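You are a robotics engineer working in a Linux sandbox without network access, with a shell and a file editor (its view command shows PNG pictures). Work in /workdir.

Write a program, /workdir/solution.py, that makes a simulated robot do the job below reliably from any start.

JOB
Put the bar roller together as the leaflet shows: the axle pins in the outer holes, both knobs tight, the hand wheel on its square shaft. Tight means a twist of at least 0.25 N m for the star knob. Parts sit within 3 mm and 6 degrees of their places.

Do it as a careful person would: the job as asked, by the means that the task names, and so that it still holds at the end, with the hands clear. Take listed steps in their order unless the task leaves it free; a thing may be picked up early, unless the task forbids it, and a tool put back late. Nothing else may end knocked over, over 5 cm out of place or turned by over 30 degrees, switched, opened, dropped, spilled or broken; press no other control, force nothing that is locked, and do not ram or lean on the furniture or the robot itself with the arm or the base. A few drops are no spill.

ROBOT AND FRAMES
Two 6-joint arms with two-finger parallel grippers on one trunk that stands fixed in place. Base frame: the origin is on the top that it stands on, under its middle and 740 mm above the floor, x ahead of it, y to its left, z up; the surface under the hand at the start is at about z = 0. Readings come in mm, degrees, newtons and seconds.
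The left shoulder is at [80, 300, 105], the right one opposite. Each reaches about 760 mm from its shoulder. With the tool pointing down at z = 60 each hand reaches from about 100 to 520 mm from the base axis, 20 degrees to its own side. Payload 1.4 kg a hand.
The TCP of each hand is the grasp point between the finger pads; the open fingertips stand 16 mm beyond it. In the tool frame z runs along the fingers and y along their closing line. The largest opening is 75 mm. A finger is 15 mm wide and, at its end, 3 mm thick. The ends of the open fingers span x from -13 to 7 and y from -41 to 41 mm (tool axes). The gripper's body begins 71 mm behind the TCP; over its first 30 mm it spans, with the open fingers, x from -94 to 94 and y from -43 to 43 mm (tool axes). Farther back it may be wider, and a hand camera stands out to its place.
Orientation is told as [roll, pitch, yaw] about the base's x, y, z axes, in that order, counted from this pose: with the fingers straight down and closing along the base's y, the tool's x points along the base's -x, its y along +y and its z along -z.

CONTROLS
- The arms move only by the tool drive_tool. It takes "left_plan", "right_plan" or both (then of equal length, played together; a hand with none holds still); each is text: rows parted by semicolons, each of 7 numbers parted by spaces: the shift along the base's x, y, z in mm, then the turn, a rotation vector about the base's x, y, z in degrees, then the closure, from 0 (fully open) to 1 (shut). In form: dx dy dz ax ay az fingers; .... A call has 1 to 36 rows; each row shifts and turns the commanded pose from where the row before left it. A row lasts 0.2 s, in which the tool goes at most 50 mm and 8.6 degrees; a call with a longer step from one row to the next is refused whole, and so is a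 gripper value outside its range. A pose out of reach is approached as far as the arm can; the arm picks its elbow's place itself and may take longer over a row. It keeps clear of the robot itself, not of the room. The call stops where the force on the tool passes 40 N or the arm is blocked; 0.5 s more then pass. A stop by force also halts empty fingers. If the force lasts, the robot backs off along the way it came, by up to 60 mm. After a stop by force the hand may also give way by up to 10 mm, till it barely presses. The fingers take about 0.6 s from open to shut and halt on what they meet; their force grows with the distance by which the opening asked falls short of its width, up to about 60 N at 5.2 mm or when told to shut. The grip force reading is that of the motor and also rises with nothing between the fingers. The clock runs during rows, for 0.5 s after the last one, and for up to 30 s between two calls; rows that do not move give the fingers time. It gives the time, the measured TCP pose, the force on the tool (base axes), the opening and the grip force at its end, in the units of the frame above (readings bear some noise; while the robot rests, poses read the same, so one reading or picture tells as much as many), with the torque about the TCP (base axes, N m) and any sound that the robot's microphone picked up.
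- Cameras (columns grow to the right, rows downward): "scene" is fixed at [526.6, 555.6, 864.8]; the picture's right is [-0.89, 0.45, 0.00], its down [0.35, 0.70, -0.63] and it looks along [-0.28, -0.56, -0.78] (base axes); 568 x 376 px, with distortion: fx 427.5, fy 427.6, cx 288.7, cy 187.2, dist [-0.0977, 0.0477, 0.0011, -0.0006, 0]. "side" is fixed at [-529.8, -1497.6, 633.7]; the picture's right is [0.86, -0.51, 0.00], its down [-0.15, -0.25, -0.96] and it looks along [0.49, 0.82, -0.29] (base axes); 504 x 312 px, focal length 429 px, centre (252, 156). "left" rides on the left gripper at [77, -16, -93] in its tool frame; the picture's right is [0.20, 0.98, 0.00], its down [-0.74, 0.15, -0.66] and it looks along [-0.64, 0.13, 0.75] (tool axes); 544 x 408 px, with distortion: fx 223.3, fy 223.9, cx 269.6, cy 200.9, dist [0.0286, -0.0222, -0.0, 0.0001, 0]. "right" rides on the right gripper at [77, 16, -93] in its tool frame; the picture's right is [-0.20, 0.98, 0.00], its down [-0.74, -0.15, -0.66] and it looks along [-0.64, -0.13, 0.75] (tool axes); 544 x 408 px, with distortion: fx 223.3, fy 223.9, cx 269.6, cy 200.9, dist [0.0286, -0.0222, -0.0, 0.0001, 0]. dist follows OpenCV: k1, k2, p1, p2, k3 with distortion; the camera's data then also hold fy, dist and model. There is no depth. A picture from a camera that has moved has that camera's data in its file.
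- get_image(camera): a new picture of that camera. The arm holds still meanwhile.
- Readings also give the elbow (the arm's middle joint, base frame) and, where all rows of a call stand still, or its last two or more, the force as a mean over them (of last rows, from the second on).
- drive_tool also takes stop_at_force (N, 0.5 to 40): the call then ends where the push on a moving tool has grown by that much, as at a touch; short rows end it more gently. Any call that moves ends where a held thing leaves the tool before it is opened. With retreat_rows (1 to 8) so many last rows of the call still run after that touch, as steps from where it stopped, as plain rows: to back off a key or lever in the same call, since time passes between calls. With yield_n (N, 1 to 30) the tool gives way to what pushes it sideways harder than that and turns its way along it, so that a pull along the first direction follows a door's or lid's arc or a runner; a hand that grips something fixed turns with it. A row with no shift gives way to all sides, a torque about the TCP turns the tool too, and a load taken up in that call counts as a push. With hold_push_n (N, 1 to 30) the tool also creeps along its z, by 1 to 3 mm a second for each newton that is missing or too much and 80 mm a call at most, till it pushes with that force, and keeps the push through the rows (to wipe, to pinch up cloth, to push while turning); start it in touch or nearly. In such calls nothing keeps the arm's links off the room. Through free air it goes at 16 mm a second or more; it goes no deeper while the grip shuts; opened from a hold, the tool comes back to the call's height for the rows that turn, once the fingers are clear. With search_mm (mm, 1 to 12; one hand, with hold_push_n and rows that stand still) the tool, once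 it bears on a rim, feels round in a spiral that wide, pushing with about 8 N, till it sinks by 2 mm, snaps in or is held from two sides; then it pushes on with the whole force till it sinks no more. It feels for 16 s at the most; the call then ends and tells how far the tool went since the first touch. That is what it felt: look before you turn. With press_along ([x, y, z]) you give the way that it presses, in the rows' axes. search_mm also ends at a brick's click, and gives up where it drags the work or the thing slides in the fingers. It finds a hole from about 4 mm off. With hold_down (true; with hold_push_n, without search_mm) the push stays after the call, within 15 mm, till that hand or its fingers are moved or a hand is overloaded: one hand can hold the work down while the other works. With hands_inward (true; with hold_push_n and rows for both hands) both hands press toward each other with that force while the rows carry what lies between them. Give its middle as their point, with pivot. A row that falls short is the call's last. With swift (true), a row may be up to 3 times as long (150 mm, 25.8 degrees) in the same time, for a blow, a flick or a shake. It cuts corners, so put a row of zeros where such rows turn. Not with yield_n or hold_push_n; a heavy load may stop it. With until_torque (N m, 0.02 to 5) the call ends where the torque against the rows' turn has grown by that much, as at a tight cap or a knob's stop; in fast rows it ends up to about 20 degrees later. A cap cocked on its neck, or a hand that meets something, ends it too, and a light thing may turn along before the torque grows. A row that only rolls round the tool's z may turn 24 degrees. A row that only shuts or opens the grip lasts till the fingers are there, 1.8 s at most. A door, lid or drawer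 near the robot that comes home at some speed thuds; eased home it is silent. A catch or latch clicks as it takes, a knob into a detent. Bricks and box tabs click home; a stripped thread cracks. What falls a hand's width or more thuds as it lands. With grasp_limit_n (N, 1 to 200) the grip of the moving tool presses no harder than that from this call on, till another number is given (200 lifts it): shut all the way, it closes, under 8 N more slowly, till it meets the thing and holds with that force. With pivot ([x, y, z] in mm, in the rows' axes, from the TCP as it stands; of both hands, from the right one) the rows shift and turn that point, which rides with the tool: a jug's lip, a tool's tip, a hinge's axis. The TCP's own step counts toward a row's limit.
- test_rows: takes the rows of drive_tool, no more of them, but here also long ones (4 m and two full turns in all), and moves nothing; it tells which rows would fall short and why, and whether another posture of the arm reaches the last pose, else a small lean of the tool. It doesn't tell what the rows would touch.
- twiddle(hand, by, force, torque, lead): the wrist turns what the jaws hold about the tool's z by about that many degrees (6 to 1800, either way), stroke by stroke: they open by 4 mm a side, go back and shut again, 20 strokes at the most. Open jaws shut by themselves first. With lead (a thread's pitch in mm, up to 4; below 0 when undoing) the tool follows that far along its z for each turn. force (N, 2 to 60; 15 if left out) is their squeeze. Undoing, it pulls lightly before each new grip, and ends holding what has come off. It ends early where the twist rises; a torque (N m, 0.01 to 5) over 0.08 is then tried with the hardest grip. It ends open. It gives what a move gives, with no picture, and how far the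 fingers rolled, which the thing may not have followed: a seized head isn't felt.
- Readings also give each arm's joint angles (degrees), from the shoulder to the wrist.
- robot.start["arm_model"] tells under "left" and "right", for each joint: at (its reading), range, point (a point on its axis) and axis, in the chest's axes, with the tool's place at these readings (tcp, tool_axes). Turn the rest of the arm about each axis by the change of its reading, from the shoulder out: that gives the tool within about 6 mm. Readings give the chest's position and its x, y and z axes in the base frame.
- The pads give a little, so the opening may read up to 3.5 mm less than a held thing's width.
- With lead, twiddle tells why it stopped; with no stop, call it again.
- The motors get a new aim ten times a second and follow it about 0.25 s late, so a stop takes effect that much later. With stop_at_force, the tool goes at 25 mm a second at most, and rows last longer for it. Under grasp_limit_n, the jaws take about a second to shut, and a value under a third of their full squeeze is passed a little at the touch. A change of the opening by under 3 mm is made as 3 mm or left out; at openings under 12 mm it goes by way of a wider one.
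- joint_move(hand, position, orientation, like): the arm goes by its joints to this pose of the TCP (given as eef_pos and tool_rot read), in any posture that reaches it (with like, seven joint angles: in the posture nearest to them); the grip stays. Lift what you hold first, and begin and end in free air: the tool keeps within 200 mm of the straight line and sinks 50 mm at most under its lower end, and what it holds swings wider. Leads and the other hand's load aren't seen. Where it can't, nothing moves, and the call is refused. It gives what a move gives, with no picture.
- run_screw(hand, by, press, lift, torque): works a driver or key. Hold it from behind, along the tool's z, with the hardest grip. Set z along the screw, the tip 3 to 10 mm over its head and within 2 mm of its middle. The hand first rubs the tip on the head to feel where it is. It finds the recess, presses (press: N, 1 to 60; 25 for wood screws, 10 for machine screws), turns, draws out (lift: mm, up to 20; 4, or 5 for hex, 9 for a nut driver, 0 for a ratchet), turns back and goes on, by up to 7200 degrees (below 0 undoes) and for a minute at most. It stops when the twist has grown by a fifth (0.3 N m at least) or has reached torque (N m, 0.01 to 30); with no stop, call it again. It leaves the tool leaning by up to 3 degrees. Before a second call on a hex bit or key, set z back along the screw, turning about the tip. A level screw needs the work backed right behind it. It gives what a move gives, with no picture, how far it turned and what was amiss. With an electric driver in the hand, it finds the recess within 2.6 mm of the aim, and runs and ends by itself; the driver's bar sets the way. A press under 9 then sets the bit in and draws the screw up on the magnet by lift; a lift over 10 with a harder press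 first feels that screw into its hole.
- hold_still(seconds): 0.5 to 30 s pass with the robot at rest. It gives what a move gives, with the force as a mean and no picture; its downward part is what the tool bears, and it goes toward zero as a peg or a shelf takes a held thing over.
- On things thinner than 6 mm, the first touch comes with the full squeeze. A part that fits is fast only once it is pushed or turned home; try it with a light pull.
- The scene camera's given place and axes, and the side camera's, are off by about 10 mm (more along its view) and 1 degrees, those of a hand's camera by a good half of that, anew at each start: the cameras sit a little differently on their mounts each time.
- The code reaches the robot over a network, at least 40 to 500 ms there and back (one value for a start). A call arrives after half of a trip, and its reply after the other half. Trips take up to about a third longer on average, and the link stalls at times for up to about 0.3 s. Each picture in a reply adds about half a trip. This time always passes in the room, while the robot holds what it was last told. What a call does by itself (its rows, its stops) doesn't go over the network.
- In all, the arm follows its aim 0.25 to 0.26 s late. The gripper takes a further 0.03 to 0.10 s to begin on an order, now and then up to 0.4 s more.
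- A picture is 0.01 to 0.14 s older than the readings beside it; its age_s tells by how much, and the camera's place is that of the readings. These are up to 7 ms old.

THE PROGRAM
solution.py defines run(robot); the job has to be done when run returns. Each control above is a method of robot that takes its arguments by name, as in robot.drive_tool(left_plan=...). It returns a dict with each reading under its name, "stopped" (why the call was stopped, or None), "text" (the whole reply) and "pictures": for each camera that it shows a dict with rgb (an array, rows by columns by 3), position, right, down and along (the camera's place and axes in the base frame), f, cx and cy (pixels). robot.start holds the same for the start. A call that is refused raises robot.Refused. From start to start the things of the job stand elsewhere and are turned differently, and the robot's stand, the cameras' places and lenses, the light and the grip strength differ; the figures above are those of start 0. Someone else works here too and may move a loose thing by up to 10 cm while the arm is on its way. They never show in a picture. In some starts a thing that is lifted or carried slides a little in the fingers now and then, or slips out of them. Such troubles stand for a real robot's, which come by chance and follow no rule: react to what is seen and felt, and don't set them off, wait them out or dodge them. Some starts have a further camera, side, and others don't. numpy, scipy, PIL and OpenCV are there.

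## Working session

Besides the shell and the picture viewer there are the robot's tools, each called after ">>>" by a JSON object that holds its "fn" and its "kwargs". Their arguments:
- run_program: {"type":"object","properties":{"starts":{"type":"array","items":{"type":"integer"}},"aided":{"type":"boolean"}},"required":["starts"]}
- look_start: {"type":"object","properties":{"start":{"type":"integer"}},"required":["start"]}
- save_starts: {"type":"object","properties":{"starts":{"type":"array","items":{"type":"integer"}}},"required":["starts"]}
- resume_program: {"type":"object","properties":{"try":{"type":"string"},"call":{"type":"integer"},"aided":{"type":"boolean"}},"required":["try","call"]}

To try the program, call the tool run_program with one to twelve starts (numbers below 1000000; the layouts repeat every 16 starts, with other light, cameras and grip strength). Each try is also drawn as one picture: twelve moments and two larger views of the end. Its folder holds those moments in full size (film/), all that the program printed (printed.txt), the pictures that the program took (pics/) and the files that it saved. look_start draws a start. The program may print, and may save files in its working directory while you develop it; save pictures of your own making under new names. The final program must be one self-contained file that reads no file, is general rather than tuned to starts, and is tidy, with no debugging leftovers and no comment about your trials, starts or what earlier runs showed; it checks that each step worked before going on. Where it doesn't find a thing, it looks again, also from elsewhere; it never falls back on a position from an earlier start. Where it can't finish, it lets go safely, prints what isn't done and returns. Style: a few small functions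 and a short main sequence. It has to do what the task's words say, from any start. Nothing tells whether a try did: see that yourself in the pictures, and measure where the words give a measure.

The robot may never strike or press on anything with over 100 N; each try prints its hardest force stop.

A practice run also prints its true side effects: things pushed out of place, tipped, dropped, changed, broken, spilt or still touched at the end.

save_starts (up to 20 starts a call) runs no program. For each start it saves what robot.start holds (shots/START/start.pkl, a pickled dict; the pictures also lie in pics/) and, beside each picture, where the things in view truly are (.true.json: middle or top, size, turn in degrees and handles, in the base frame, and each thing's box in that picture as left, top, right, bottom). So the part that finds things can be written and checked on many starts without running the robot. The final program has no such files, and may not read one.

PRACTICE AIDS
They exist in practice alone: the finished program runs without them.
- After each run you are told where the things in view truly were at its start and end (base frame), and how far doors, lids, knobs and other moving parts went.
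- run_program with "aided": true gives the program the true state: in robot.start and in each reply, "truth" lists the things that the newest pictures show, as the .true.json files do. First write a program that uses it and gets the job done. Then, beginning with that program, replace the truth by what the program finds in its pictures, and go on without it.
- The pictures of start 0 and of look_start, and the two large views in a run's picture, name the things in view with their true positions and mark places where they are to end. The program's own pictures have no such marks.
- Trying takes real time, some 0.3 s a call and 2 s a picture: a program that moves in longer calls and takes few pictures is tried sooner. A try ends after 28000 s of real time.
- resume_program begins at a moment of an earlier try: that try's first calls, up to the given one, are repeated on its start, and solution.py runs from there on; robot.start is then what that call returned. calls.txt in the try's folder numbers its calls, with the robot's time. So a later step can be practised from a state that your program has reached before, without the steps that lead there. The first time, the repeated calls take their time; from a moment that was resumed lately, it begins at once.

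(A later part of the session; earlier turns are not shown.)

```bash
cd /workdir; cat src/f_find.py src/g_room.py src/h_plan.py
```

```text
# ---------------------------------------------------------------- finding things

CELL = 2.5
GRID = np.stack(np.meshgrid(np.arange(-40, 720, CELL), np.arange(-660, 560, CELL), 0, indexing="ij"),
                -1)[:, :, 0].astype(np.float32)
ON_TABLE = spread(5, 5, 0.1, 0.1, 0.1, 5)
ON_SIDE = turn(1, np.pi / 2)

# For each kind, the ways it may rest: the pose, the yaws to try, and the slices (height, colour)
# by which it is recognised.
RESTS = {
    "base": [(np.eye(4), range(0, 360, 5), [(24, BLUE)])],
    "leaflet": [(np.eye(4), range(-45, 46, 3), [(4, WHITE), (44, YELLOW)])],
    "block": [(np.eye(4), range(0, 360, 5), [(18, WOOD)])],
    "cover": [(np.eye(4), range(0, 360, 4), [(7, GREY)])],
    "wheel": [(np.eye(4), range(0, 90, 5), [(18, YELLOW)])],
    "knob": [(np.eye(4), range(0, 72, 12), [(18, RED)])],
    "idle roller": [(np.eye(4), [0], [(27, GREY)]), (shift(-15, 0, 22) @ ON_SIDE, range(0, 180, 12), [(22, GREY)])],
    "drive roller": [(np.eye(4), [0], [(27, YELLOW), (70, GREY)]),
                     (shift(-30, 0, 22) @ ON_SIDE, range(0, 360, 8), [(22, YELLOW), (22, GREY)])],
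    "pin": [(shift(-34, 0, 6) @ ON_SIDE, range(0, 180, 6), [(6, GREY)])],
}


def overhead(sights, z, colour):
    """A map of the level z: how much of that colour the pictures see at each place, and how well."""
    total = weight = 0
    for view, back, free in sights:
        spots = (GRID + np.float32([0, 0, z])) @ back[:3, :3].T + back[:3, 3]
        pixels, reach = view.pixels(spots), np.sqrt((spots * spots).sum(2))
        steep = np.clip((-back[:3, 2] @ back[:3, 3] - z) / reach - 0.3, 0, 1)
        seen = lookup(free, pixels) * steep * (300 / reach) ** 2 * (spots[..., 2] > 0.5 * reach)
        total, weight = total + seen * lookup(view.colours[colour], pixels), weight + seen
    return total / (weight + 0.02)


def stencil(shape, rest, z, colour):
    """Weights that sum a map to 1 where it shows the shape's slice, and to 0 where it is even."""
    size = int((np.abs(carry(rest, shape.skin)[:, :2]).max() * 1.15 + 15) / CELL)
    span = np.arange(-size, size + 1) * CELL
    points = carry(inv(rest), np.stack(np.meshgrid(span, span, z, indexing="ij"), -1)[:, :, 0])
    inner = shape.holds(points, 0.5, colour)
    outer = shape.holds(points, 12, colour) & ~shape.holds(points, 3)
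    if colour == DARK:
        outer = inner = np.zeros_like(inner)
        for r, _, at in shape.holes:
            gap = norm(points[..., :2] - at, axis=2) - r
            inner, outer = inner | (gap < -1), outer | (np.abs(gap - 6) < 3)
    return np.float32(inner / inner.sum() - outer / outer.sum())


def candidates(kind, sights, count):
    """The best few poses of a thing by its colours, best first, each with its score."""
    shape, found = SHAPES[kind], []
    for rest, yaws, slices in RESTS[kind]:
        if shape.holes and lean_of(rest) < 1:
            slices = slices + [(shape.holes[0][1], DARK)]
        pairs = [(overhead(sights, z, colour), stencil(shape, rest, z, colour)) for z, colour in slices]
        size = len(pairs[0][1])
        for yaw in yaws:
            spin = cv2.getRotationMatrix2D((size // 2, size // 2), yaw, 1)
            score = np.mean([cv2.filter2D(level, -1, cv2.warpAffine(weights, spin, (size, size)))
                             for level, weights in pairs], 0)
            for _ in range(count):
                _, best, _, (j, i) = cv2.minMaxLoc(score)
                found.append((best, shift(*GRID[i, j]) @ turn(2, rad(yaw)) @ rest))
                cv2.circle(score, (j, i), 12, 0, -1)
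    kept = []
    for score, pose in sorted(found, key=lambda f: -f[0]):
        if all(norm(step_of(inv(other) @ pose) * [1, 1, 1, 20, 20, 20]) > 30 for _, other in kept):
            kept.append((score, pose))
    return kept[:count]


class Bench:
    """The two arms and the things before them."""

    def __init__(self, robot):
        self.belief = Belief()
        self.arms = [Arm(robot, self.belief, hand) for hand in ("left", "right")]
        self.things = [Thing(self.belief, kind) for kind in (
            "base", "leaflet", "wheel", "cover", "block", "drive roller", "knob", "knob",
            "idle roller", "idle roller", "pin", "pin")]
        self.base, self.surveys = self.things[0], 0

    def all(self, kind):
        return [thing for thing in self.things if thing.kind == kind]

    def sight(self, view, thing, state=None):
        """A thing's pose in the frame of a picture's camera; with no thing, the table's."""
        back = inv(view.arm.pose(state, view.q) @ view.arm.lens(state))
        return back @ thing.pose(state) if thing else back

    def blockers(self, view, but):
        return [(view.gripper, inv(view.arm.lens()), 2)] + [
            (thing.shape, self.sight(view, thing), 0.5) for thing in self.things if thing.known and thing is not but]

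    def fit(self, view, thing):
        view.arm.note(view.q)
        doubt = self.belief.doubt(lambda x: self.sight(view, thing, x))
        return view.fit(thing.shape, self.sight(view, thing), doubt, self.blockers(view, thing))

    def measure(self, view, thing):
        """Refines a thing's pose from a picture; tells whether the picture shows it there."""
        fit = self.fit(view, thing)
        seen = fit is not None and fit.support > 0.42 + 0.03 * max(fit.surprise - 3, 0)
        if seen:
            self.belief.learn(lambda x: self.sight(view, thing, x), fit)
        return seen

    def best_views(self, thing, views):
        """The pictures that show much of a thing, the best first."""
        worth = []
        for view in views:
            pose = self.sight(view, thing)
            share = len(view.samples(thing.shape, pose, self.blockers(view, thing))[0]) / len(thing.shape.edges)
            worth.append(share / norm(pose[:3, 3]) if share > 0.15 else 0)
        return [views[k] for k in np.argsort(worth)[::-1] if worth[k]]

    def find(self, thing, views, doubt=ON_TABLE):
        """Searches the pictures for a thing on the table; tells whether it was found."""
        thing.known, ranking = False, []
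        sights = [(v, np.float32(self.sight(v, None)), v.shadow(self.blockers(v, thing))) for v in views]
        for score, pose in candidates(thing.kind, sights, 5):
            thing.put(pose, doubt)
            fits = [self.fit(view, thing) for view in self.best_views(thing, views)[:3]]
            ranking.append((score, np.mean([fit.support if fit else 0 for fit in fits] or [0]), pose))
        score, support, pose = max(ranking, key=lambda r: r[0] + r[1])
        thing.put(pose, doubt)
        thing.known = sum(self.measure(view, thing) for view in self.best_views(thing, views)[:12]) > 0
        return thing.known


# ---------------------------------------------------------------- keeping clear

CORNER, EXTENT, TILE = np.array([-160, -680]), np.array([900, 1200]), 1.5
STAND = Shape().bar(52, 0, 110, GREY).bar(30, 0, 700, GREY, (-10, 0))
STAND.box(24, 96, 200, 400, 0, 60, GREY).box(24, 96, -400, -200, 0, 60, GREY)
WRIST = np.array([(0, 0, -45), (0, 0, 0), (45, 0, 0), (35, 0, 45), (0, 0, 74)])
LINK = np.outer(np.arange(0, 260, 42), Z)


def heights(solids, grow):
    """A map of the highest point over each tile, of the table and these solids grown by so much."""
    top = np.full((EXTENT / TILE).astype(int), np.float32(grow))
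    top[[0, -1]] = top[:, [0, -1]] = 9999
    for pose, corners, planes in solids:
        corners, planes = carry(pose, corners)[:, :2] - CORNER, planes @ inv(pose)
        low, high = (np.clip(edge / TILE, 0, top.shape).astype(int)
                     for edge in (corners.min(0) - grow, corners.max(0) + grow + TILE))
        x, y = (CORNER[k] + TILE * (np.arange(low[k], high[k]) + 0.5) for k in (0, 1))
        ceiling, floor = np.inf, -np.inf
        for a, b, c, d in planes:
            z = (grow - d - a * x[:, None] - b * y) / (max(c, 1e-4) if c > -1e-4 else c)
            ceiling, floor = (np.minimum(ceiling, z), floor) if c > -1e-4 else (ceiling, np.maximum(floor, z))
        patch = top[low[0]:high[0], low[1]:high[1]]
        np.maximum(patch, np.where(ceiling > floor, ceiling, 0), out=patch)
    return top


def limbs(arm, q):
    """Middles of the balls, 40 mm in radius, that hold the upper arm, the forearm with the wrist, and the hand."""
    upper, fore, wrist, tool = arm.chain.links(q + arm.belief.mean[arm.error])
    hand = carry(tool, [(x, y, -85) for x in (-75, -20, 35, 85) for y in (-35, 35)] + [(0, 0, -20)])
    return carry(upper, LINK), np.concatenate([carry(fore, LINK), carry(wrist, WRIST)], -2), hand


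def self_gap(arm, q, points):
    """For each posture, how far these points of the tool keep from the arm's own upper arm and foot."""
    upper, _, _, tool = arm.chain.links(q + arm.belief.mean[arm.error])
    high, low = carry(inv(upper) @ tool, points), carry(tool, points) - arm.chain.foot * [1, 1, 0]
    beyond = lambda p, start, end: norm(p - np.clip(p, start, end), axis=-1)
    return np.minimum(beyond(high, (4, 0, 0), (4, 0, 264)) - np.interp(high[..., 2], (20, 60), (35, 21)),
                      beyond(low, (-36, -100, 0), (36, 100, 60))).min(-1)


def hand_skin(arm, opening):
    """Points on the ends of the fingers, and on the rest of the hand."""
    skin = gripper_shape(round(opening)).skin
    camera = CAMERA.skin * [1, np.sign(arm.mount[1, 3]), 1]
    return skin[skin[:, 2] > -30], np.r_[skin[skin[:, 2] <= -30], camera][::2]


class Room:
    """What one arm has to keep clear of, as things stand now."""

    def __init__(self, bench, arm, without=None, to_come=()):
        self.arm, self.maps = arm, {}
        other = next(a for a in bench.arms if a is not arm)
        self.other = KDTree(np.concatenate(limbs(other, other.q)))
        things = [(t.shape, t.pose()) for t in bench.things if t.known and t not in (without, arm.load)]
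        self.solids = [(pose, corners, planes) for shape, pose in [(STAND, np.eye(4)), *things, *to_come]
                       for corners, planes, _ in shape.solids]

    def above(self, points, grow):
        """Whether each set of points keeps this far from the things."""
        if grow not in self.maps:
            self.maps[grow] = heights(self.solids, grow)
        tiles = np.clip((points[..., :2] - CORNER) / TILE, 0, np.array(self.maps[grow].shape) - 1).astype(int)
        return (points[..., 2] > self.maps[grow][tiles[..., 0], tiles[..., 1]]).all(-1)

    def free(self, q, opening, near, far, load=np.zeros((0, 3))):
        """For each posture, whether the fingers and the load keep near mm clear, and the rest far mm."""
        good = self.arm.chain.margin(q) > 3
        q, tool = q[good], self.arm.pose(q=q[good])
        tips, body = hand_skin(self.arm, opening)
        tips, (_, fore, hand) = np.r_[tips, load], limbs(self.arm, q)
        good[good] = (self.above(carry(tool, tips), near) & self.above(carry(tool, body), far) & self.above(fore, 48)
                      & (self.other.query(np.concatenate([fore, hand], 1))[0].min(1, initial=999) > 105)
                      & (self_gap(self.arm, q, np.r_[tips, body]) > far - 4))
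        return good

    def route(self, goal):
        """Postures through which the arm reaches the goal well clear of everything."""
        arm, rise = self.arm, rad([0, -1, 0, 0.3, 0, 0])
        load = carry(inv(arm.pose()) @ arm.load.pose(), arm.load.shape.skin) if arm.load else np.zeros((0, 3))
        raised = lambda q, by: np.minimum(q + by * rise, arm.chain.high - rad(4))
        folded = lambda q: np.r_[q[0], PARK[1:5], q[5]]
        routes = [[raised(arm.q, a), raised(goal, b), goal] for a, b in sorted(product((0, 6, 14, 26), repeat=2), key=sum)]
        routes += [[raised(arm.q, a), folded(arm.q), folded(goal), raised(goal, a), goal] for a in (0, 14)]
        for near, far in ((16, 26), (7, 12), (2.5, 7)):
            for route in routes:
                path = np.concatenate([np.linspace(a, b, int(np.degrees(norm(b - a)) / 1.5) + 2)
                                       for a, b in zip([arm.q, *route], route)])
                tool = arm.pose(q=path)[:, :3, 3]
                ends = np.minimum(norm(tool - tool[0], axis=1), norm(tool - tool[-1], axis=1)) < 25
                if self.free(path[~ends], arm.opening, near, far, load).all() \
                        and (near < 5 or self.free(path[ends], arm.opening, 2.5, 7, load).all()):
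                    return route
        raise Trouble("no clear way for the arm")


PARK = rad([0, -30, 110, 80, 90, 0])


def travel(bench, arm, goal):
    """Takes an arm through free air to a posture."""
    arm.goal = goal
    route = Room(bench, arm).route(goal)
    route = [b + arm.sag for a, b in zip([arm.q, *route], route) if norm(b - a) > 1e-6]
    if route:
        arm.drive(route, rest=1)
    arm.hover = arm.pose(q=goal)[2, 3]


def park(bench, arm):
    arm.back_off()
    travel(bench, arm, PARK)
    arm.rebase()
    arm.task = None


# ---------------------------------------------------------------- choosing a grasp

# How high on the base a part belongs, how far above that it first meets anything, the turns it may have there,
# and how it is held: the grasp point on the part and in the tool frame, the width, and the turns of the fingers.
Job = namedtuple("Job", "height stroke turns point pad width holds")
ROUND = range(0, 360, 15)
JOBS = {
    "pin": Job(12, 16, ROUND, 56 * Z, 0 * Z, 12, ROUND),
    "idle roller": Job(28, 52, ROUND, 19.5 * Z, 0 * Z, 44, ROUND),
    "drive roller": Job(13, 15, ROUND, 68 * Z, 0 * Z, 15, ROUND),
    "cover": Job(60, 54, [0], 15 * X + 27 * Z, 0 * Z, 41, (0, 180)),
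    "knob": Job(68, 7.6, ROUND, 20 * Z, 0 * Z, 35, range(18, 360, 36)),
    "wheel": Job(94, 20, range(0, 360, 90), 16 * Z, 11 * Z - 3 * X, 28, range(45, 360, 90)),
}
Plan = namedtuple("Plan", "cost part arm grasp seat stroke")
SPARE, RELEASE, SWEEP = 16, 9, 120
AWKWARD, DETOUR = 4, 1.5


def strain(room, tools, rise, opening):
    """How awkward each tool pose is, to come down to from so much higher; inf where it cannot be."""
    arm = room.arm
    q, high = arm.joints(tools), arm.joints(shift(z=rise) @ tools)
    good = room.free(q, opening, 2.5, 7)
    good[good] = room.free(high[good], opening, 7, 10)
    q, high, cost = q[good], high[good], np.full(len(tools), np.inf)
    lever = norm((carry(arm.chain.links(q)[2], WRIST[-1:])[:, 0] - tools[good, :3, 3])[:, :2], axis=1)
    margin = np.minimum(arm.chain.margin(q), arm.chain.margin(high))
    gap = np.minimum(*(self_gap(arm, at, np.concatenate(hand_skin(arm, opening))) for at in (q, high)))
    cost[good] = (3 * np.exp(-gap / 12) + lever / 80 + np.clip(1 - margin / 10, 0, 1) + np.abs(q[:, 5]) / 5 + np.abs(q[:, 1]) / 3
                  + 0.7 * ~room.free(q, opening, 2.5, 12) + 0.5 * ~room.free(q, opening, 2.5, 26)
                  + sum(1.5 * np.exp(-norm(q - posture, axis=1) / rad(25)) for posture in arm.mishaps))
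    return cost


def rise_over(part, pose, grasp, stroke=0):
    """How far the tool has to rise for the fingers to be well above a part, and the part out of its seat."""
    return max(carry(pose, part.shape.skin)[:, 2].max() + 28 - (pose @ grasp)[2, 3], 35, stroke + 15)


def grasps_of(part, pose, tilt, holds):
    """Tool poses in the part's frame, raised a little where the fingers would touch the table."""
    job = JOBS[part.kind]
    grasps = shift(*job.point) @ turn(2, rad(holds)) @ turn(1, -rad(tilt)) @ DOWN @ shift(*-job.pad)
    ends = [(x, y * (job.width + SPARE + 5) / 2, 14.7) for x in (-6, 6) for y in (-1, 1)]
    lift = np.clip(3.5 - carry(pose @ grasps, ends)[..., 2].min(1), 0, 13.5)
    grasps[:, :3, 3] += np.outer(lift, pose[2, :3])
    return grasps


def ways(rooms, part, pose, seats, stroke):
    """Plans to take a part from a pose to one of the seats, the best first.

    rooms holds, for each arm, its room with the part and without it.
    """
    job, plans = JOBS[part.kind], []
    for (full, empty), tilt in product(rooms, range(-40, 46, 5) if lean_of(pose) < 20 else range(-105, 106, 5)):
        grasps = grasps_of(part, pose, tilt, range(0, 360, 5) if part.kind == "knob" and not stroke else job.holds)
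        picks = strain(full, pose @ grasps, rise_over(part, pose, grasps[0]), job.width + SPARE)
        for k in np.argsort(picks)[:4]:
            if picks[k] < min([plan.cost + 1 for plan in plans], default=np.inf):
                costs = strain(empty, seats @ grasps[k], rise_over(part, seats[0], grasps[k], stroke), job.width + RELEASE)
                if part.kind == "knob" and stroke:
                    costs = np.mean([np.roll(costs, n) for n in range(SWEEP // ROUND.step + 1)], 0)
                plans += [Plan(picks[k] + 1.5 * costs[n], part, full.arm, grasps[k], seats[n], stroke)
                          for n in np.argsort(costs)[:2] if costs[n] < np.inf]
    return sorted(plans, key=lambda plan: plan.cost)


def first_permitted(plans):
    """The first of the plans that the robot would carry out, or None."""
    refused = []
    for plan in plans:
        part, pose, grasp = plan.part, plan.part.pose(), plan.grasp
        sweep = turn(2, -rad(range(0, SWEEP + 1 if part.kind == "knob" and plan.stroke else 1, 30)))
        ends = [np.array([shift(z=rise_over(part, pose, grasp)) @ pose, pose]) @ grasp,
                np.r_[[shift(z=rise_over(part, plan.seat, grasp, plan.stroke)) @ plan.seat], plan.seat @ sweep] @ grasp]
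        plan.arm.grip(JOBS[part.kind].width + SPARE)
        for tools in ends:
            if any(arm is plan.arm and norm(tool - tools[1]) < 0.01 for arm, tool in refused):
                break
            if not plan.arm.permits(tools):
                refused.append((plan.arm, tools[1]))
                break
        else:
            return plan
    return None


def free_spots(room, part, lying):
    """Poses in which a part could rest on the table, upright or lying, the handiest first."""
    job = JOBS[part.kind]
    places = [shift(x, y) for x in range(170, 460, 40) for y in range(-460, 341, 40)]
    rests = turn(2, rad(range(0, 360, 30 if len(job.turns) == 1 else 360))) @ shift(-job.point[0])
    if lying:
        rests = np.r_[rests, turn(2, rad(range(0, 360, 45))) @ RESTS[part.kind][-1][0]]
    spots = (np.array(places)[:, None] @ rests).reshape(-1, 4, 4)
    spots = spots[room.above(carry(spots, part.shape.skin) + 27 * Z, 26)]
    reach = np.hypot(spots[:, 0, 3] - 60, np.abs(spots[:, 1, 3]) - 300)
    return spots[np.argsort(np.abs(reach - 290) + np.abs(spots[:, 1, 3]) / 4 + 150 * dice.random(len(spots)))]


def rooms_of(bench, part, to_come=()):
    return [(Room(bench, arm, None, to_come), Room(bench, arm, part, to_come)) for arm in bench.arms]


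def choose(bench, parts, seats, to_come=()):
    """Plans to take one of the parts to one of the seats or, if that is awkward, to a better spot first.

    to_come lists shapes, with their poses, that will stand in the way by the time the part is set in.
    """
    rooms, stroke = {part: rooms_of(bench, part, to_come) for part in parts}, JOBS[parts[0].kind].stroke
    direct = [plan for part in parts for plan in ways(rooms[part], part, part.pose(), seats, stroke)]
    best = first_permitted(sorted(direct, key=lambda plan: plan.cost))
    cost = best.cost if best else np.inf
    for part in parts:
        now, later = rooms_of(bench, part), [(empty, empty) for _, empty in rooms[part]]
        for n, spot in enumerate(free_spots(later[0][0], part, lean_of(part.pose()) > 20)[:60]):
            if cost < AWKWARD + n / 8:
                break
            onward = min([plan.cost + DETOUR for plan in ways(later, part, spot, seats, stroke)], default=np.inf)
            if onward < cost:
                relay = first_permitted(ways(now, part, part.pose(), spot @ turn(2, rad(JOBS[part.kind].turns)), 0))
                if relay and onward + relay.cost / 4 < cost:
                    best, cost = relay, onward + relay.cost / 4
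    if not best:
        raise Trouble(f"the {parts[0].kind} cannot be reached")
    return best
```

```bash
cd /workdir; cat src/i_work.py src/z_main.py; cat x_dev.py; cat mk.sh lg.sh tr.sh
```

```text
# ---------------------------------------------------------------- looking

SURVEY = rad([(-7, -1, 82, 79, 88, 39), (-11, -11, 82, 79, 84, 80), (1, -19, 99, 81, 85, 77),
              (19, -11, 82, 79, 84, 80), (25, -11, 86, 80, 90, 0), (53, -13, 92, 81, 93, -37),
              (59, -19, 99, 81, 95, -77), (38, 0, 80, 77, 93, -82), (-5, -12, 88, 80, 90, -75)])
SEATED = spread(0.4, 0.4, 1, 0.5, 1, 3)
HELD, SLID = spread(0.7, 0.6, 1, 0.7, 1, 2), spread(1.5, 0.6, 1.5, 0.7, 2.5, 2)
IN_BLOCK = [shift(x, 0, 5) for x in (-20, -65)]


def confirmed(bench, thing, views):
    """Whether the pictures show a thing where it is thought to be."""
    return np.mean([bench.measure(view, thing) for view in bench.best_views(thing, views)[:4]] or [0]) > 0.4


def find_in_block(bench, pin, views):
    block, = bench.all("block")
    for place in IN_BLOCK:
        if block.known and not any(other.known and norm((other.pose() - block.pose() @ place)[:3, 3]) < 10
                                   for other in bench.all("pin")):
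            pin.put(place, spread(0.7, 0.7, 0.3, 1, 1, 1), block)
            pin.known = confirmed(bench, pin, views)
            if pin.known:
                break
    return pin.known


def survey(bench):
    """Looks over the whole table with both hands, and finds whatever is not where it was known to be."""
    views, bench.surveys = [], bench.surveys + 1
    for arm in bench.arms:
        for q in SURVEY + (bench.surveys > 1) * rad([6, 0, 0, 0, 0, 15]) * dice.uniform(-1, 1, SURVEY.shape):
            arm.drive([q], rest=1)
            views.append(arm.look())
        arm.drive([PARK], rest=1)
        arm.learn_camera(views[-len(SURVEY):])
    if not bench.base.known and not bench.find(bench.base, views, spread(20, 20, 0.3, 0.1, 0.1, 5)):
        raise Trouble("the machine's base is not to be seen")
    for thing in bench.things[1:]:
        thing.known = thing.known and (thing.parent is not None or confirmed(bench, thing, views))
    for thing in bench.things[1:]:
        if not thing.known and not (thing.kind == "pin" and find_in_block(bench, thing, views)):
            bench.find(thing, views)


def evidence(bench, view, part, *place):
    """Puts a part at a place, and tells how much the picture speaks for that."""
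    part.put(*place)
    fit = bench.fit(view, part)
    return (fit.support - 0.4) * fit.count - fit.surprise ** 2 / 4 if fit else -99


def measure_load(bench, view, arm):
    """Measures the held part, allowing for its having slid or swung in the fingers; tells whether it is seen."""
    part, down, in_hand = arm.load, -arm.pose()[2, :3] * [1, 0, 1], (arm, (0, 0, 0))
    for swings in ([0], range(-30, 31, 6)):
        holds = [shift(*(drop * down)) @ turn(1, rad(swing)) @ arm.hold for drop in range(-4, 21, 4) for swing in swings]
        scores = [evidence(bench, view, part, hold, SLID, *in_hand) for hold in holds]
        if max(scores) > max(evidence(bench, view, part, arm.hold, HELD, *in_hand), 5) + 5:
            part.put(holds[np.argmax(scores)], SLID, *in_hand)
            if bench.measure(view, part):
                arm.hold = inv(arm.pose()) @ part.pose()
                return True
        part.put(arm.hold, HELD, *in_hand)
        if bench.measure(view, part):
            return True
    return False


def review(bench, arm, part):
    """Takes a picture, and measures the machine and the part in it; tells whether the part was seen."""
    view = arm.look()
    for thing in bench.things:
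        if thing.parent is bench.base:
            bench.belief.fade(thing.block, 0.9, SEATED)
        if thing is not part and thing.known and (bench.base in (thing, thing.parent) or thing is part.parent):
            bench.measure(view, thing)
    return measure_load(bench, view, arm) if part is arm.load else bench.measure(view, part)


def check(bench, arm, part):
    """Like review, but insists on seeing the part."""
    if not review(bench, arm, part) and not review(bench, arm, part):
        if part is not arm.load:
            part.lose()
        raise Trouble(f"the {part.kind} is not where it should be")


def measure_square(bench):
    """Looks closely at the drive roller's square, and returns its turn on the base."""
    roller, = bench.all("drive roller")
    seat = shift(*DRIVE_HOLE, JOBS[roller.kind].height)
    tools = bench.base.pose() @ seat @ shift(z=125) @ turn(2, rad(ROUND)) @ turn(1, -rad(15)) @ DOWN
    costs = [strain(Room(bench, arm), tools, 5, 75) for arm in bench.arms]
    k, n = np.unravel_index(np.argmin(costs), np.shape(costs))
    arm = bench.arms[k]
    arm.grip(60)
    travel(bench, arm, arm.joints(tools[n]))
    review(bench, arm, roller)
    view, poses = arm.look(), seat @ turn(2, rad(range(0, 90, 6)))
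    scores = [evidence(bench, view, roller, pose, SEATED, bench.base) for pose in poses]
    roller.put(poses[np.argmax(scores)], SEATED, bench.base)
    bench.measure(view, roller)
    park(bench, arm)
    return yaw_of(inv(bench.base.pose()) @ roller.pose())


# ---------------------------------------------------------------- handling parts

TWIST = 0.5


def take_hold(arm, part):
    job = JOBS[part.kind]
    arm.grip(0)
    if abs(arm.opening - job.width + 1) > 5:
        raise Trouble(f"the fingers missed the {part.kind}")
    held = inv(arm.pose()) @ part.pose()
    arm.load, arm.hold, arm.width = part, shift(y=-carry(held, job.point)[1]) @ held, arm.opening
    part.put(arm.hold, HELD, arm, (0, 0, 0))


def release(arm, seat, parent, spare=RELEASE):
    """Opens the hand over a seat, which is given in the parent's frame."""
    part = arm.load
    turned = yaw_of(inv(parent.pose() @ seat if parent else seat) @ part.pose())
    part.put(seat @ turn(2, turned), SEATED if parent else ON_TABLE / 4, parent)
    arm.load, arm.sag = None, np.zeros(6)
    arm.drive([arm.q])
    arm.grip(JOBS[part.kind].width + spare)


def pick(bench, plan):
    part, arm = plan.part, plan.arm
    arm.task = part
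    grasp = lambda rise: shift(z=rise) @ part.pose() @ plan.grasp
    rise = rise_over(part, part.pose(), plan.grasp, plan.stroke if part.parent is bench.base else 0)
    arm.grip(JOBS[part.kind].width + SPARE)
    travel(bench, arm, arm.joints(grasp(rise)))
    if not part.parent:
        part.put(part.pose(), ON_TABLE / 2)
    for height in (rise, 0, 0):
        check(bench, arm, part)
        arm.settle(grasp(height), within=0.6 + height / 20)
    take_hold(arm, part)
    review(bench, arm, part)
    arm.back_off()
    check(bench, arm, part)


def height_over(bench, part, seat):
    return (inv(bench.base.pose()) @ part.pose() - seat)[2, 3]


def set_in(bench, arm, seat, stroke, slack):
    """Lowers the held part to within slack of its seat step by step; where it meets a rim, lifts it and aims anew."""
    part, look = arm.load, check if stroke else review
    height = lambda: height_over(bench, part, seat)
    tool = lambda rise: aside @ bench.base.pose() @ shift(z=rise) @ seat @ inv(part.pose()) @ arm.pose()
    foot = lambda: carry(inv(arm.pose()), part.pose()[:3, 3])
    aside, misses = np.eye(4), 0
    travel(bench, arm, arm.joints(tool(rise_over(part, seat, inv(arm.hold), stroke))))
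    for rise in (10, 3, 3):
        look(bench, arm, part)
        arm.settle(tool(stroke + rise), foot())
    while height() > 1:
        before = height()
        arm.glide(tool(max(before - 7, -4)), speed=3, learn=False)
        look(bench, arm, part)
        if before - height() < 1.5:
            if height() < slack:
                break
            misses += 1
            if misses > 16:
                raise Trouble(f"the {part.kind} does not go in")
            aside = shift(*(0.8 * max(misses - 2, 0) ** 0.5 * carry(turn(2, 2.4 * misses), X)))
            rise = height() + 4
            arm.glide(tool(rise), learn=False)
            look(bench, arm, part)
            arm.settle(tool(rise), foot())


def knob_pose(bench, knob, seat, angle, rise=0):
    """The seat's pose at the knob's present height, turned clockwise by so many degrees."""
    return bench.base.pose() @ seat @ shift(z=height_over(bench, knob, seat) + rise) @ turn(2, -rad(angle))


def start_thread(bench, arm, seat, stroke):
    """Sets the held knob on its stud and turns it until a light pull no longer lifts it."""
    knob = arm.load
    for _ in range(4):
        set_in(bench, arm, seat, stroke, stroke + 2.5)
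        arm.glide(knob_pose(bench, knob, seat, SWEEP, -2) @ inv(arm.hold), learn=False)
        before = height_over(bench, knob, seat)
        arm.glide(knob_pose(bench, knob, seat, SWEEP, 7) @ inv(arm.hold), learn=False)
        if height_over(bench, knob, seat) - before < 3:
            return seat @ shift(z=before)
    raise Trouble("the knob does not catch its thread")


def tighten(bench, knob, seats):
    """Turns a knob down stroke by stroke, until the twist holds it still on the cover."""
    plan = first_permitted(ways(rooms_of(bench, knob), knob, knob.pose(), seats, JOBS[knob.kind].stroke))
    if not plan:
        raise Trouble("the knob cannot be reached")
    arm, seat = plan.arm, inv(bench.base.pose()) @ plan.seat
    tool = lambda angle, rise=0: knob_pose(bench, knob, seat, angle, rise) @ plan.grasp
    arm.task = knob
    arm.grip(JOBS[knob.kind].width + SPARE)
    travel(bench, arm, arm.joints(tool(0, 35)))
    check(bench, arm, knob)
    arm.settle(tool(0, 35), within=2)
    for _ in range(30):
        arm.glide(tool(0), learn=False)
        review(bench, arm, knob)
        arm.settle(tool(0), within=1.2)
        take_hold(arm, knob)
        before = arm.pose()
        stopped = arm.glide(tool(SWEEP), learn=False, until_torque=TWIST)
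        turned, height = abs(yaw_of(arm.pose() @ inv(before))), height_over(bench, knob, seat)
        release(arm, seat @ shift(z=height), bench.base, SPARE)
        if stopped and turned < rad(15) and height < 3:
            return park(bench, arm)
    raise Trouble("the knob does not get tight")


def put_down(bench, arm, seat, stroke):
    """Sets the held part into a seat on the machine or, with no stroke, on a spot of the table."""
    part, place = arm.load, inv(bench.base.pose()) @ seat
    if not stroke:
        set_in(bench, arm, place, 0, 30)
        release(arm, seat, None)
    else:
        if part.kind == "knob":
            place = start_thread(bench, arm, place, stroke)
        else:
            set_in(bench, arm, place, stroke, 2.5)
        release(arm, place, bench.base)
    review(bench, arm, part)
    arm.back_off()
    check(bench, arm, part)
    park(bench, arm)


def move(bench, plan):
    pick(bench, plan)
    put_down(bench, plan.arm, plan.seat, plan.stroke)


def look_below(bench, arm, part):
    """Looks whether a part that was lost over the machine has sunk straight down on it."""
    last, loose = inv(bench.base.pose()) @ part.pose(), spread(2, 2, 1.5, 2, 2, 4)
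    if bench.base.shape.holds(last[:3, 3] * [1, 1, 0] + 5 * Z, 0):
        view, upright = arm.look(), shift(*last[:2, 3]) @ turn(2, yaw_of(last))
        poses = [shift(z=z) @ upright for z in np.arange(JOBS[part.kind].height, max(last[2, 3], 95) + 6, 3)]
        scores = [evidence(bench, view, part, pose, loose, bench.base) for pose in poses]
        part.put(poses[np.argmax(scores)], loose, bench.base)
        if max(scores) < 10 or not bench.measure(view, part):
            part.lose()


def stand_down(bench):
    """Frees both hands safely and parks the arms."""
    for arm in bench.arms:
        part = arm.load
        if arm.task:
            arm.mishaps.append(arm.goal)
            if not arm.task.known:
                look_below(bench, arm, arm.task)
        if part and part.home:
            release(arm, inv(bench.base.pose()) @ part.pose(), bench.base, SPARE)
        elif part:
            arm.back_off()
            room, grasp = Room(bench, arm), inv(arm.hold)
            spots = free_spots(room, part, part.kind in ("pin", "drive roller"))
            spots = (spots[:60, None] @ turn(2, rad(JOBS[part.kind].turns))).reshape(-1, 4, 4)
            put_down(bench, arm, spots[strain(room, spots @ grasp, 50, JOBS[part.kind].width + RELEASE).argmin()], 0)
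        elif 2 < arm.opening and arm.closure == 1:
            arm.grip(arm.opening + RELEASE)
        park(bench, arm)


# ---------------------------------------------------------------- the job

STEPS = [*(("pin", at) for at in PIN_HOLES), *(("idle roller", at) for at in PIN_HOLES), ("drive roller", DRIVE_HOLE),
         ("cover", (0, 0)), *(("knob", at) for at in (*STUDS, STUDS[0])), ("wheel", DRIVE_HOLE)]


def seats_of(bench, kind, at, yaw=0):
    return bench.base.pose() @ shift(*at, JOBS[kind].height) @ turn(2, yaw + rad(JOBS[kind].turns))


def make_way(bench):
    """Finds the things, and moves aside any knob that the half-built machine would shut in."""
    if not bench.surveys:
        for arm in bench.arms:
            arm.rebase()
        survey(bench)
    to_come = [(SHAPES[kind], seats_of(bench, kind, at)[0]) for kind, at in STEPS[:6]]
    for knob in bench.all("knob"):
        if knob.known:
            seats = min((seats_of(bench, "knob", at) for at in STUDS), key=lambda s: norm((s[0] - knob.pose())[:3, 3]))
            plan = choose(bench, [knob], seats, to_come)
            if not plan.stroke:
                move(bench, plan)
    return True


def install(bench, kind, at):
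    """Does the next move towards having a part in its place; tells whether it is there."""
    job, parts = JOBS[kind], [part for part in bench.all(kind) if part.known]
    for part in parts:
        off = (inv(seats_of(bench, kind, at)[0]) @ part.pose())[:3, 3]
        if part.parent is bench.base and norm(off[:2]) < 3 and off[2] < 3 + job.stroke * (kind == "knob"):
            part.home = True
            if kind == "knob":
                tighten(bench, part, seats_of(bench, kind, at))
            return True
    loose = [part for part in parts if not part.home]
    if not loose:
        raise Trouble(f"no {kind} is to be seen")
    move(bench, choose(bench, loose, seats_of(bench, kind, at, measure_square(bench) if kind == "wheel" else 0)))
    return False


def persist(bench, step, *arguments):
    """Repeats a step until it reports success, taking a new look at the table after each mishap."""
    shaken = False
    for _ in range(12):
        try:
            if shaken:
                stand_down(bench)
                survey(bench)
                shaken = False
            if step(bench, *arguments):
                return
        except Trouble as trouble:
            print(trouble)
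            shaken = True
    raise Trouble("it keeps going wrong")


def let_go(bench):
    """Leaves the hands empty and clear; with no way to a free spot, sets a held part down where it is."""
    with suppress(Trouble):
        return stand_down(bench)
    for arm in bench.arms:
        if arm.load:
            with suppress(Trouble):
                arm.glide(shift(z=-arm.load.pose()[2, 3]) @ arm.pose(), learn=False, stop_at_force=15)
            arm.load = None
            arm.grip(arm.opening + RELEASE)
        with suppress(Trouble):
            arm.back_off()


def run(robot):
    bench, to_do = Bench(robot), list(STEPS)
    try:
        persist(bench, make_way)
        while to_do:
            persist(bench, install, *to_do[0])
            to_do.pop(0)
        print("The bar roller is put together.")
    except Trouble as trouble:
        print(f"Giving up, as {trouble}. Not done:", ", ".join(kind for kind, _ in to_do))
        let_go(bench)
# ---- development harness (not part of the final program)
import pickle, time, traceback, sys, copy
np.set_printoptions(precision=1, suppress=True, linewidth=200)
D6 = np.array([1, 1, 1, 57.3, 57.3, 57.3])
class Dev:
    n = 0; lines = []; fits = []; views = {}; bench = None; t = 0; calls = []; part = None; glides = []
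def say(*a):
    Dev.lines.append(f'[{Dev.n} {Dev.t:.0f}s] ' + ' '.join(str(x) for x in a))
class Rec:
    def __init__(s, robot): s._r = robot; s.start = robot.start; s.Refused = robot.Refused
    def __getattr__(s, name):
        f = getattr(s._r, name)
        def call(**kw):
            r = f(**kw); Dev.n += 1; Dev.t = r.get('time', Dev.t)
            odd = [l for l in r['text'].split('\n') if ':' not in l or any(w in l for w in ('reach', 'body', 'stop', 'sound', 'short', 'heard', 'turned', 'roll'))]
            odd = [l for l in odd if not l.startswith('stops so far') and 'allow a turn' not in l]
            if odd and name not in ('get_image', 'test_rows'): say('!!', name, odd)
            Dev.calls.append((Dev.n, name, kw, {k: v for k, v in r.items() if k != 'pictures'}))
            return r
        return call
def _wrap(owner, name, after, before=None):
    f = getattr(owner, name) if isinstance(owner, type) else owner[name]
    def g(*a, **k):
        if before: before(*a, **k)
        r = f(*a, **k)
        if after: after(r, *a, **k)
        return r
    if isinstance(owner, type): setattr(owner, name, g)
    else: owner[name] = g
def _view(v, arm, picture):
    v.n = Dev.n; Dev.views[v.n] = ({k: x for k, x in picture.items() if k != 'rgb'}, arm.hand, arm.opening, arm.table_tone)
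_wrap(Arm, 'view', _view)
NAMES = {'wheel': 'hand wheel', 'cover': 'cover plate', 'block': 'axle block', 'knob': 'star knob', 'pin': 'axle pin'}
def _true(b, t):
    T = [x for x in (Dev.calls[-1][3].get('truth') or []) if x['name'] == NAMES.get(t.kind, t.kind)]
    if not T: return ''
    p = t.pose()[:2, 3]; x = min(T, key=lambda x: norm(p - x['centre'][:2]))
    return 'TRUE %d %d z%d t%d y%d' % (*x['centre'][:2], x['foot_top_z'][0], x['tilt'], x['yaw'])
_wrap(globals(), 'pick', None, lambda b, p, *a: setattr(Dev, 'part', p.part))
def _rel(b, t):
    if t.parent in b.arms: return 'H%s B%s' % (step_of(inv(t.parent.pose()) @ t.pose() @ DOWN) * D6, step_of(inv(b.base.pose()) @ t.pose()) * D6)
    return ('B%s' % (step_of(inv(b.base.pose()) @ t.pose()) * D6)) if t.parent is b.base else str(step_of(t.pose()) * D6)
_fit0 = Bench.fit
def _fit(b, view, t):
    e = b.sight(view, t); f = _fit0(b, view, t); Dev.last = (e, f); return f
Bench.fit = _fit
def _measure(r, b, view, t, *a, **k):
    e, f = Dev.last
    Dev.fits.append((view.n, t.kind, e, f and f.pose, b.sight(view, t), r, [(o.kind, b.sight(view, o)) for o in b.things if o.known and o is not t], inv(view.arm.lens())))
    if view.n == Dev.n and (f or r) and (not r or t.parent in b.arms or (t is not b.base and t.parent is not b.base) or t is Dev.part): say('  ', t.kind, 'ok' if r else 'NO', f and '%.2f/%.1f/%d' % (f.support, f.surprise, f.count), _rel(b, t) if t is not b.base else '', _true(b, t))
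_wrap(Bench, 'measure', _measure)
_wrap(Bench, 'find', lambda r, b, t, *a, **k: say('find', t.kind, r, t.known and _rel(b, t)))
def _glide0(arm, *a, **k): Dev.q0, Dev.lead0 = arm.q, np.array([arm.sag, arm.drag])
def _glide(r, arm, goal, *a, **k):
    Dev.glides.append((Dev.n, arm.hand, arm.load and arm.load.kind, k.get('learn', 1), r, Dev.q0, arm.joints(goal), arm.aim, arm.q, Dev.lead0))
    say('   glide', (arm.pose() - goal)[:3, 3], (step_of(inv(goal) @ arm.pose()) * D6)[3:], 'F', arm.reply[arm.hand + '_contact_force'], 'L' if k.get('learn', 1) else '')
_wrap(Arm, 'glide', _glide, _glide0)
_wrap(Arm, 'grip', lambda r, arm, o, **k: say('grip', arm.hand, o, '->', arm.opening, arm.reply[arm.hand + '_finger_force']))
_wrap(globals(), 'travel', lambda r, b, arm, goal, *a: say('travel', arm.hand, np.degrees(goal), arm.pose()[:3, 3]))
_wrap(globals(), 'choose', lambda p, *a, **k: say('plan', p.part.kind, '%s %.1f tilt %.0f' % (p.arm.hand, p.cost, lean_of(DOWN @ p.grasp)), '' if p.stroke else 'RELAY %s' % (step_of(p.seat) * D6)))
_print = print
def print(*a): say('PRINT', *a); _print(*a)
def _check(b, *a):
    Dev.bench = b; say('STEP', *a)
    r = b.arms[0].robot
    for arm in b.arms: arm.robot = None; arm.reply = {k: x for k, x in arm.reply.items() if k != 'pictures'}
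    state = dict(belief=vars(b.belief), arms=[{k: (b.things.index(x) if k in ('load', 'task') and x else x) for k, x in vars(arm).items() if k not in ('belief', 'chain')} for arm in b.arms], chains=[vars(a.chain) for a in b.arms],
                 things=[{k: ((b.things + b.arms).index(x) if k == 'parent' and x else x) for k, x in vars(t).items() if k not in ('belief', 'shape')} for t in b.things])
    pickle.dump(state, open(f'ck{Dev.n}.pkl', 'wb'))
    for arm in b.arms: arm.robot = r
_wrap(globals(), 'persist', None, lambda b, f, *a: _check(b, *a))
_wrap(globals(), 'stand_down', None, lambda b: _check(b, 'TROUBLE'))
_wrap(Arm, 'permits', lambda r, arm, t: r or say('refused', arm.hand, t[1][:3, 3], np.degrees(arm.joints(t[1]))))
def restore(robot):
    import base64, zlib
    st = pickle.loads(zlib.decompress(base64.b64decode(CK[1]))); b = Bench.__new__(Bench); b.belief = Belief()
    b.arms = [Arm.__new__(Arm) for _ in st['arms']]; b.things = [Thing.__new__(Thing) for _ in st['things']]; b.base = b.things[0]; b.surveys = 1
    vars(b.belief).update(st['belief'])
    for a, d, c in zip(b.arms, st['arms'], st['chains']):
        vars(a).update(d); a.belief = b.belief; a.robot = robot; a.chain = Chain.__new__(Chain); vars(a.chain).update(c); a.load, a.task = [None if d[k] is None else b.things[d[k]] for k in ('load', 'task')]
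    for t, d in zip(b.things, st['things']):
        vars(t).update(d); t.belief = b.belief; t.shape = SHAPES[t.kind]; t.parent = None if d['parent'] is None else (b.things + b.arms)[d['parent']]
    Dev.n = CK[0]; Dev.bench = b
    return b
_run = run
def run(robot):
    t0 = time.process_time()
    try: globals().get('experiment', _run)(Rec(robot))
    except BaseException:
        say(traceback.format_exc()); print(traceback.format_exc().strip().split("\n")[-1])
    if Dev.bench: _check(Dev.bench, 'END')
    print('calls', Dev.n, 'sim %.0f s' % Dev.t, 'cpu %.0f s' % (time.process_time() - t0))
    open('log.txt', 'w').write('\n'.join(Dev.lines) + '\n')
    pickle.dump(Dev.glides, open('glides.pkl', 'wb'))
    pickle.dump((Dev.views, Dev.fits, Dev.calls), open('log.pkl', 'wb'))
#!/bin/bash
# mk.sh TRY CALL : builds solution.py with x_exp.py and the checkpoint embedded
cd /workdir; python3 -c "
import base64,zlib
open('x_ck.py','w').write('CK=(%s,%r)\n'%($2,base64.b64encode(zlib.compress(open('runs/$1/ck$2.pkl','rb').read()))))"
python3 build.py x_dev.py x_ck.py ${3:-x_exp.py}
#!/bin/bash
# lg.sh try from to [grep -v pattern]
awk -v a=$2 -v b=$3 '{n=substr($1,2)+0; if (substr($1,1,1)=="[" && n>=a && n<=b) print}' runs/$1/log.txt | grep -v -E "${4:-zzzz}" | sed -E 's/^\[([0-9]+) [0-9]+s\]/\1/; s/ +/ /g; s/\[ /[/g; s/ \]/]/g; s/-0\. /0 /g; s/\. / /g' | cut -c1-${W:-190}
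#!/bin/bash
# tr.sh TRY before after : log lines around each PRINT
grep -v -E " grip | STEP TROUBLE" runs/$1/log.txt | grep -B${2:-10} -A${3:-3} -E "PRINT (the|no|it)" | head -${4:-60} | sed -E 's/^\[([0-9]+) [0-9]+s\]/\1/; s/ +/ /g; s/\[ /[/g; s/ \]/]/g; s/-0\. /0 /g; s/\. / /g' | cut -c1-170
```

```bash
cd /workdir; ls runs | tail -30; grep -n "does not get" runs/023*/log.txt | cut -c1-150; cat t27.py | head -70; cat t30.py
```

```text
014_start10
014_start11
014_start12
014_start14
014_start6
015_start11
016_start11
017_start11
018_start11
019_start11
020_start8
021_start1
021_start13
021_start5
021_start8
022_start8
023_start0
023_start1
023_start10
023_start11
023_start12
023_start2
023_start3
023_start4
023_start6
023_start7
023_start8
023_start9
024_start0
024_start4
runs/023_start0/log.txt:573:[612 1040s] PRINT the right hand does not get to its place
runs/023_start4/log.txt:78:[102 156s] PRINT the right hand does not get to its place
import pickle,numpy as np,sys,itertools,glob
np.set_printoptions(precision=3,suppress=True,linewidth=200)
S=[]
for t in sys.argv[1:]:
  G=pickle.load(open(f'runs/{t}/glides.pkl','rb'))
  for hand in ('left','right'): S.append([x for x in G if x[1]==hand])
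DRAG=np.array([0.15,0.7,0.5,0.45,0.4,0.25])
def replay(a,a0,b,lam,D=DRAG,keep=0,floor=0.5,cl=1.15):
    E=[]
    for g in S:
        s=np.zeros(6); d=D.copy(); last=None; load=None; gain=a0
        for n,hand,ld,learn,st,q0,goal,aim,q,_ in g:
            q0,goal,aim,q=np.degrees([q0,goal,aim,q])
            if last is None or np.abs(q0-last).max()>3: gain=a0
            if ld!=load:
                gain=a0
                if not ld: s=s*keep
            load=ld; last=q
            if not learn or st: continue
            way=np.sign(goal-q0)*(1-(1-floor)*np.exp(-np.abs(goal-q0)/lam)); moving=np.abs(goal-q0)>0.02
            miss=np.clip(aim-q-s-way*d,-cl,cl)*moving
            E.append(miss); s=s+gain*miss; d=np.clip(d+b*miss*way,0.4*D,2*D); gain=max(a,gain*0.7)
    return np.sqrt((np.array(E)**2).mean(0))
if __name__=='__main__':
  print(replay(.35,.35,.12,1e-9,floor=1))
  R=[]
  for p in itertools.product((.2,.35,.5),(.35,.6,.9),(0,.05,.12,.25),(0.1,.3,1.),(0,1),(.3,.6,1)):
    r=replay(*p[:4],keep=p[4],floor=p[5]); R.append((r[1:4].mean(),p,r))
  for r in sorted(R,key=lambda r:r[0])[:12]: print(r[1],r[2])
  print(np.array([r[2] for r in R]).min(0),[R[k][1] for k in np.array([r[2] for r in R]).argmin(0)])
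import pickle,numpy as np,cv2,sys
np.set_printoptions(precision=2,suppress=True,linewidth=200)
img=np.full((900,1500,3),255,np.uint8)
for si,t in enumerate(('024_start0','024_start4')):
  O=pickle.load(open(f'runs/{t}/fr.pkl','rb'))
  for pi,post in enumerate((25,-5)):
    for sp,rest in ((12,0),(2.5,0),(12,3),(1,0)):
        o=[x for x in O if x[:3]==(post,sp,rest)]; before,d,aim0,aim,q=[np.degrees([x[k] for x in o]) for k in range(3,8)]
        e=aim-q; w=np.sign(d); out=[]
        for j in range(6):
            A=np.c_[np.ones(len(w)),w[:,j]]; c=np.linalg.lstsq(A,e[:,j],rcond=None)[0]; out.append('%5.2f %4.2f ±%.2f'%(*c,(e[:,j]-A@c).std()))
        print(t[4:],post,sp,rest,' | '.join(out))
    if pi==0:
      for k,j in enumerate((1,2,3)):
        o=[x for x in O if x[0]==post]; aim,q=[np.degrees([x[m][j] for x in o]) for m in (6,7)]; y0=75+150*(k+3*si); m=q.mean()
        for i in range(1,len(o)):
            cv2.line(img,(12*i-12,int(y0-35*(aim[i-1]-m))),(12*i,int(y0-35*(aim[i]-m))),(255,180,180)); cv2.line(img,(12*i-12,int(y0-35*(q[i-1]-m))),(12*i,int(y0-35*(q[i]-m))),(0,0,0)); cv2.circle(img,(12*i,int(y0-35*(aim[i]-q[i]))),2,(0,0,255),-1)
        cv2.line(img,(0,y0),(1500,y0),(0,200,0))
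cv2.imwrite('v/m.png',img)
```

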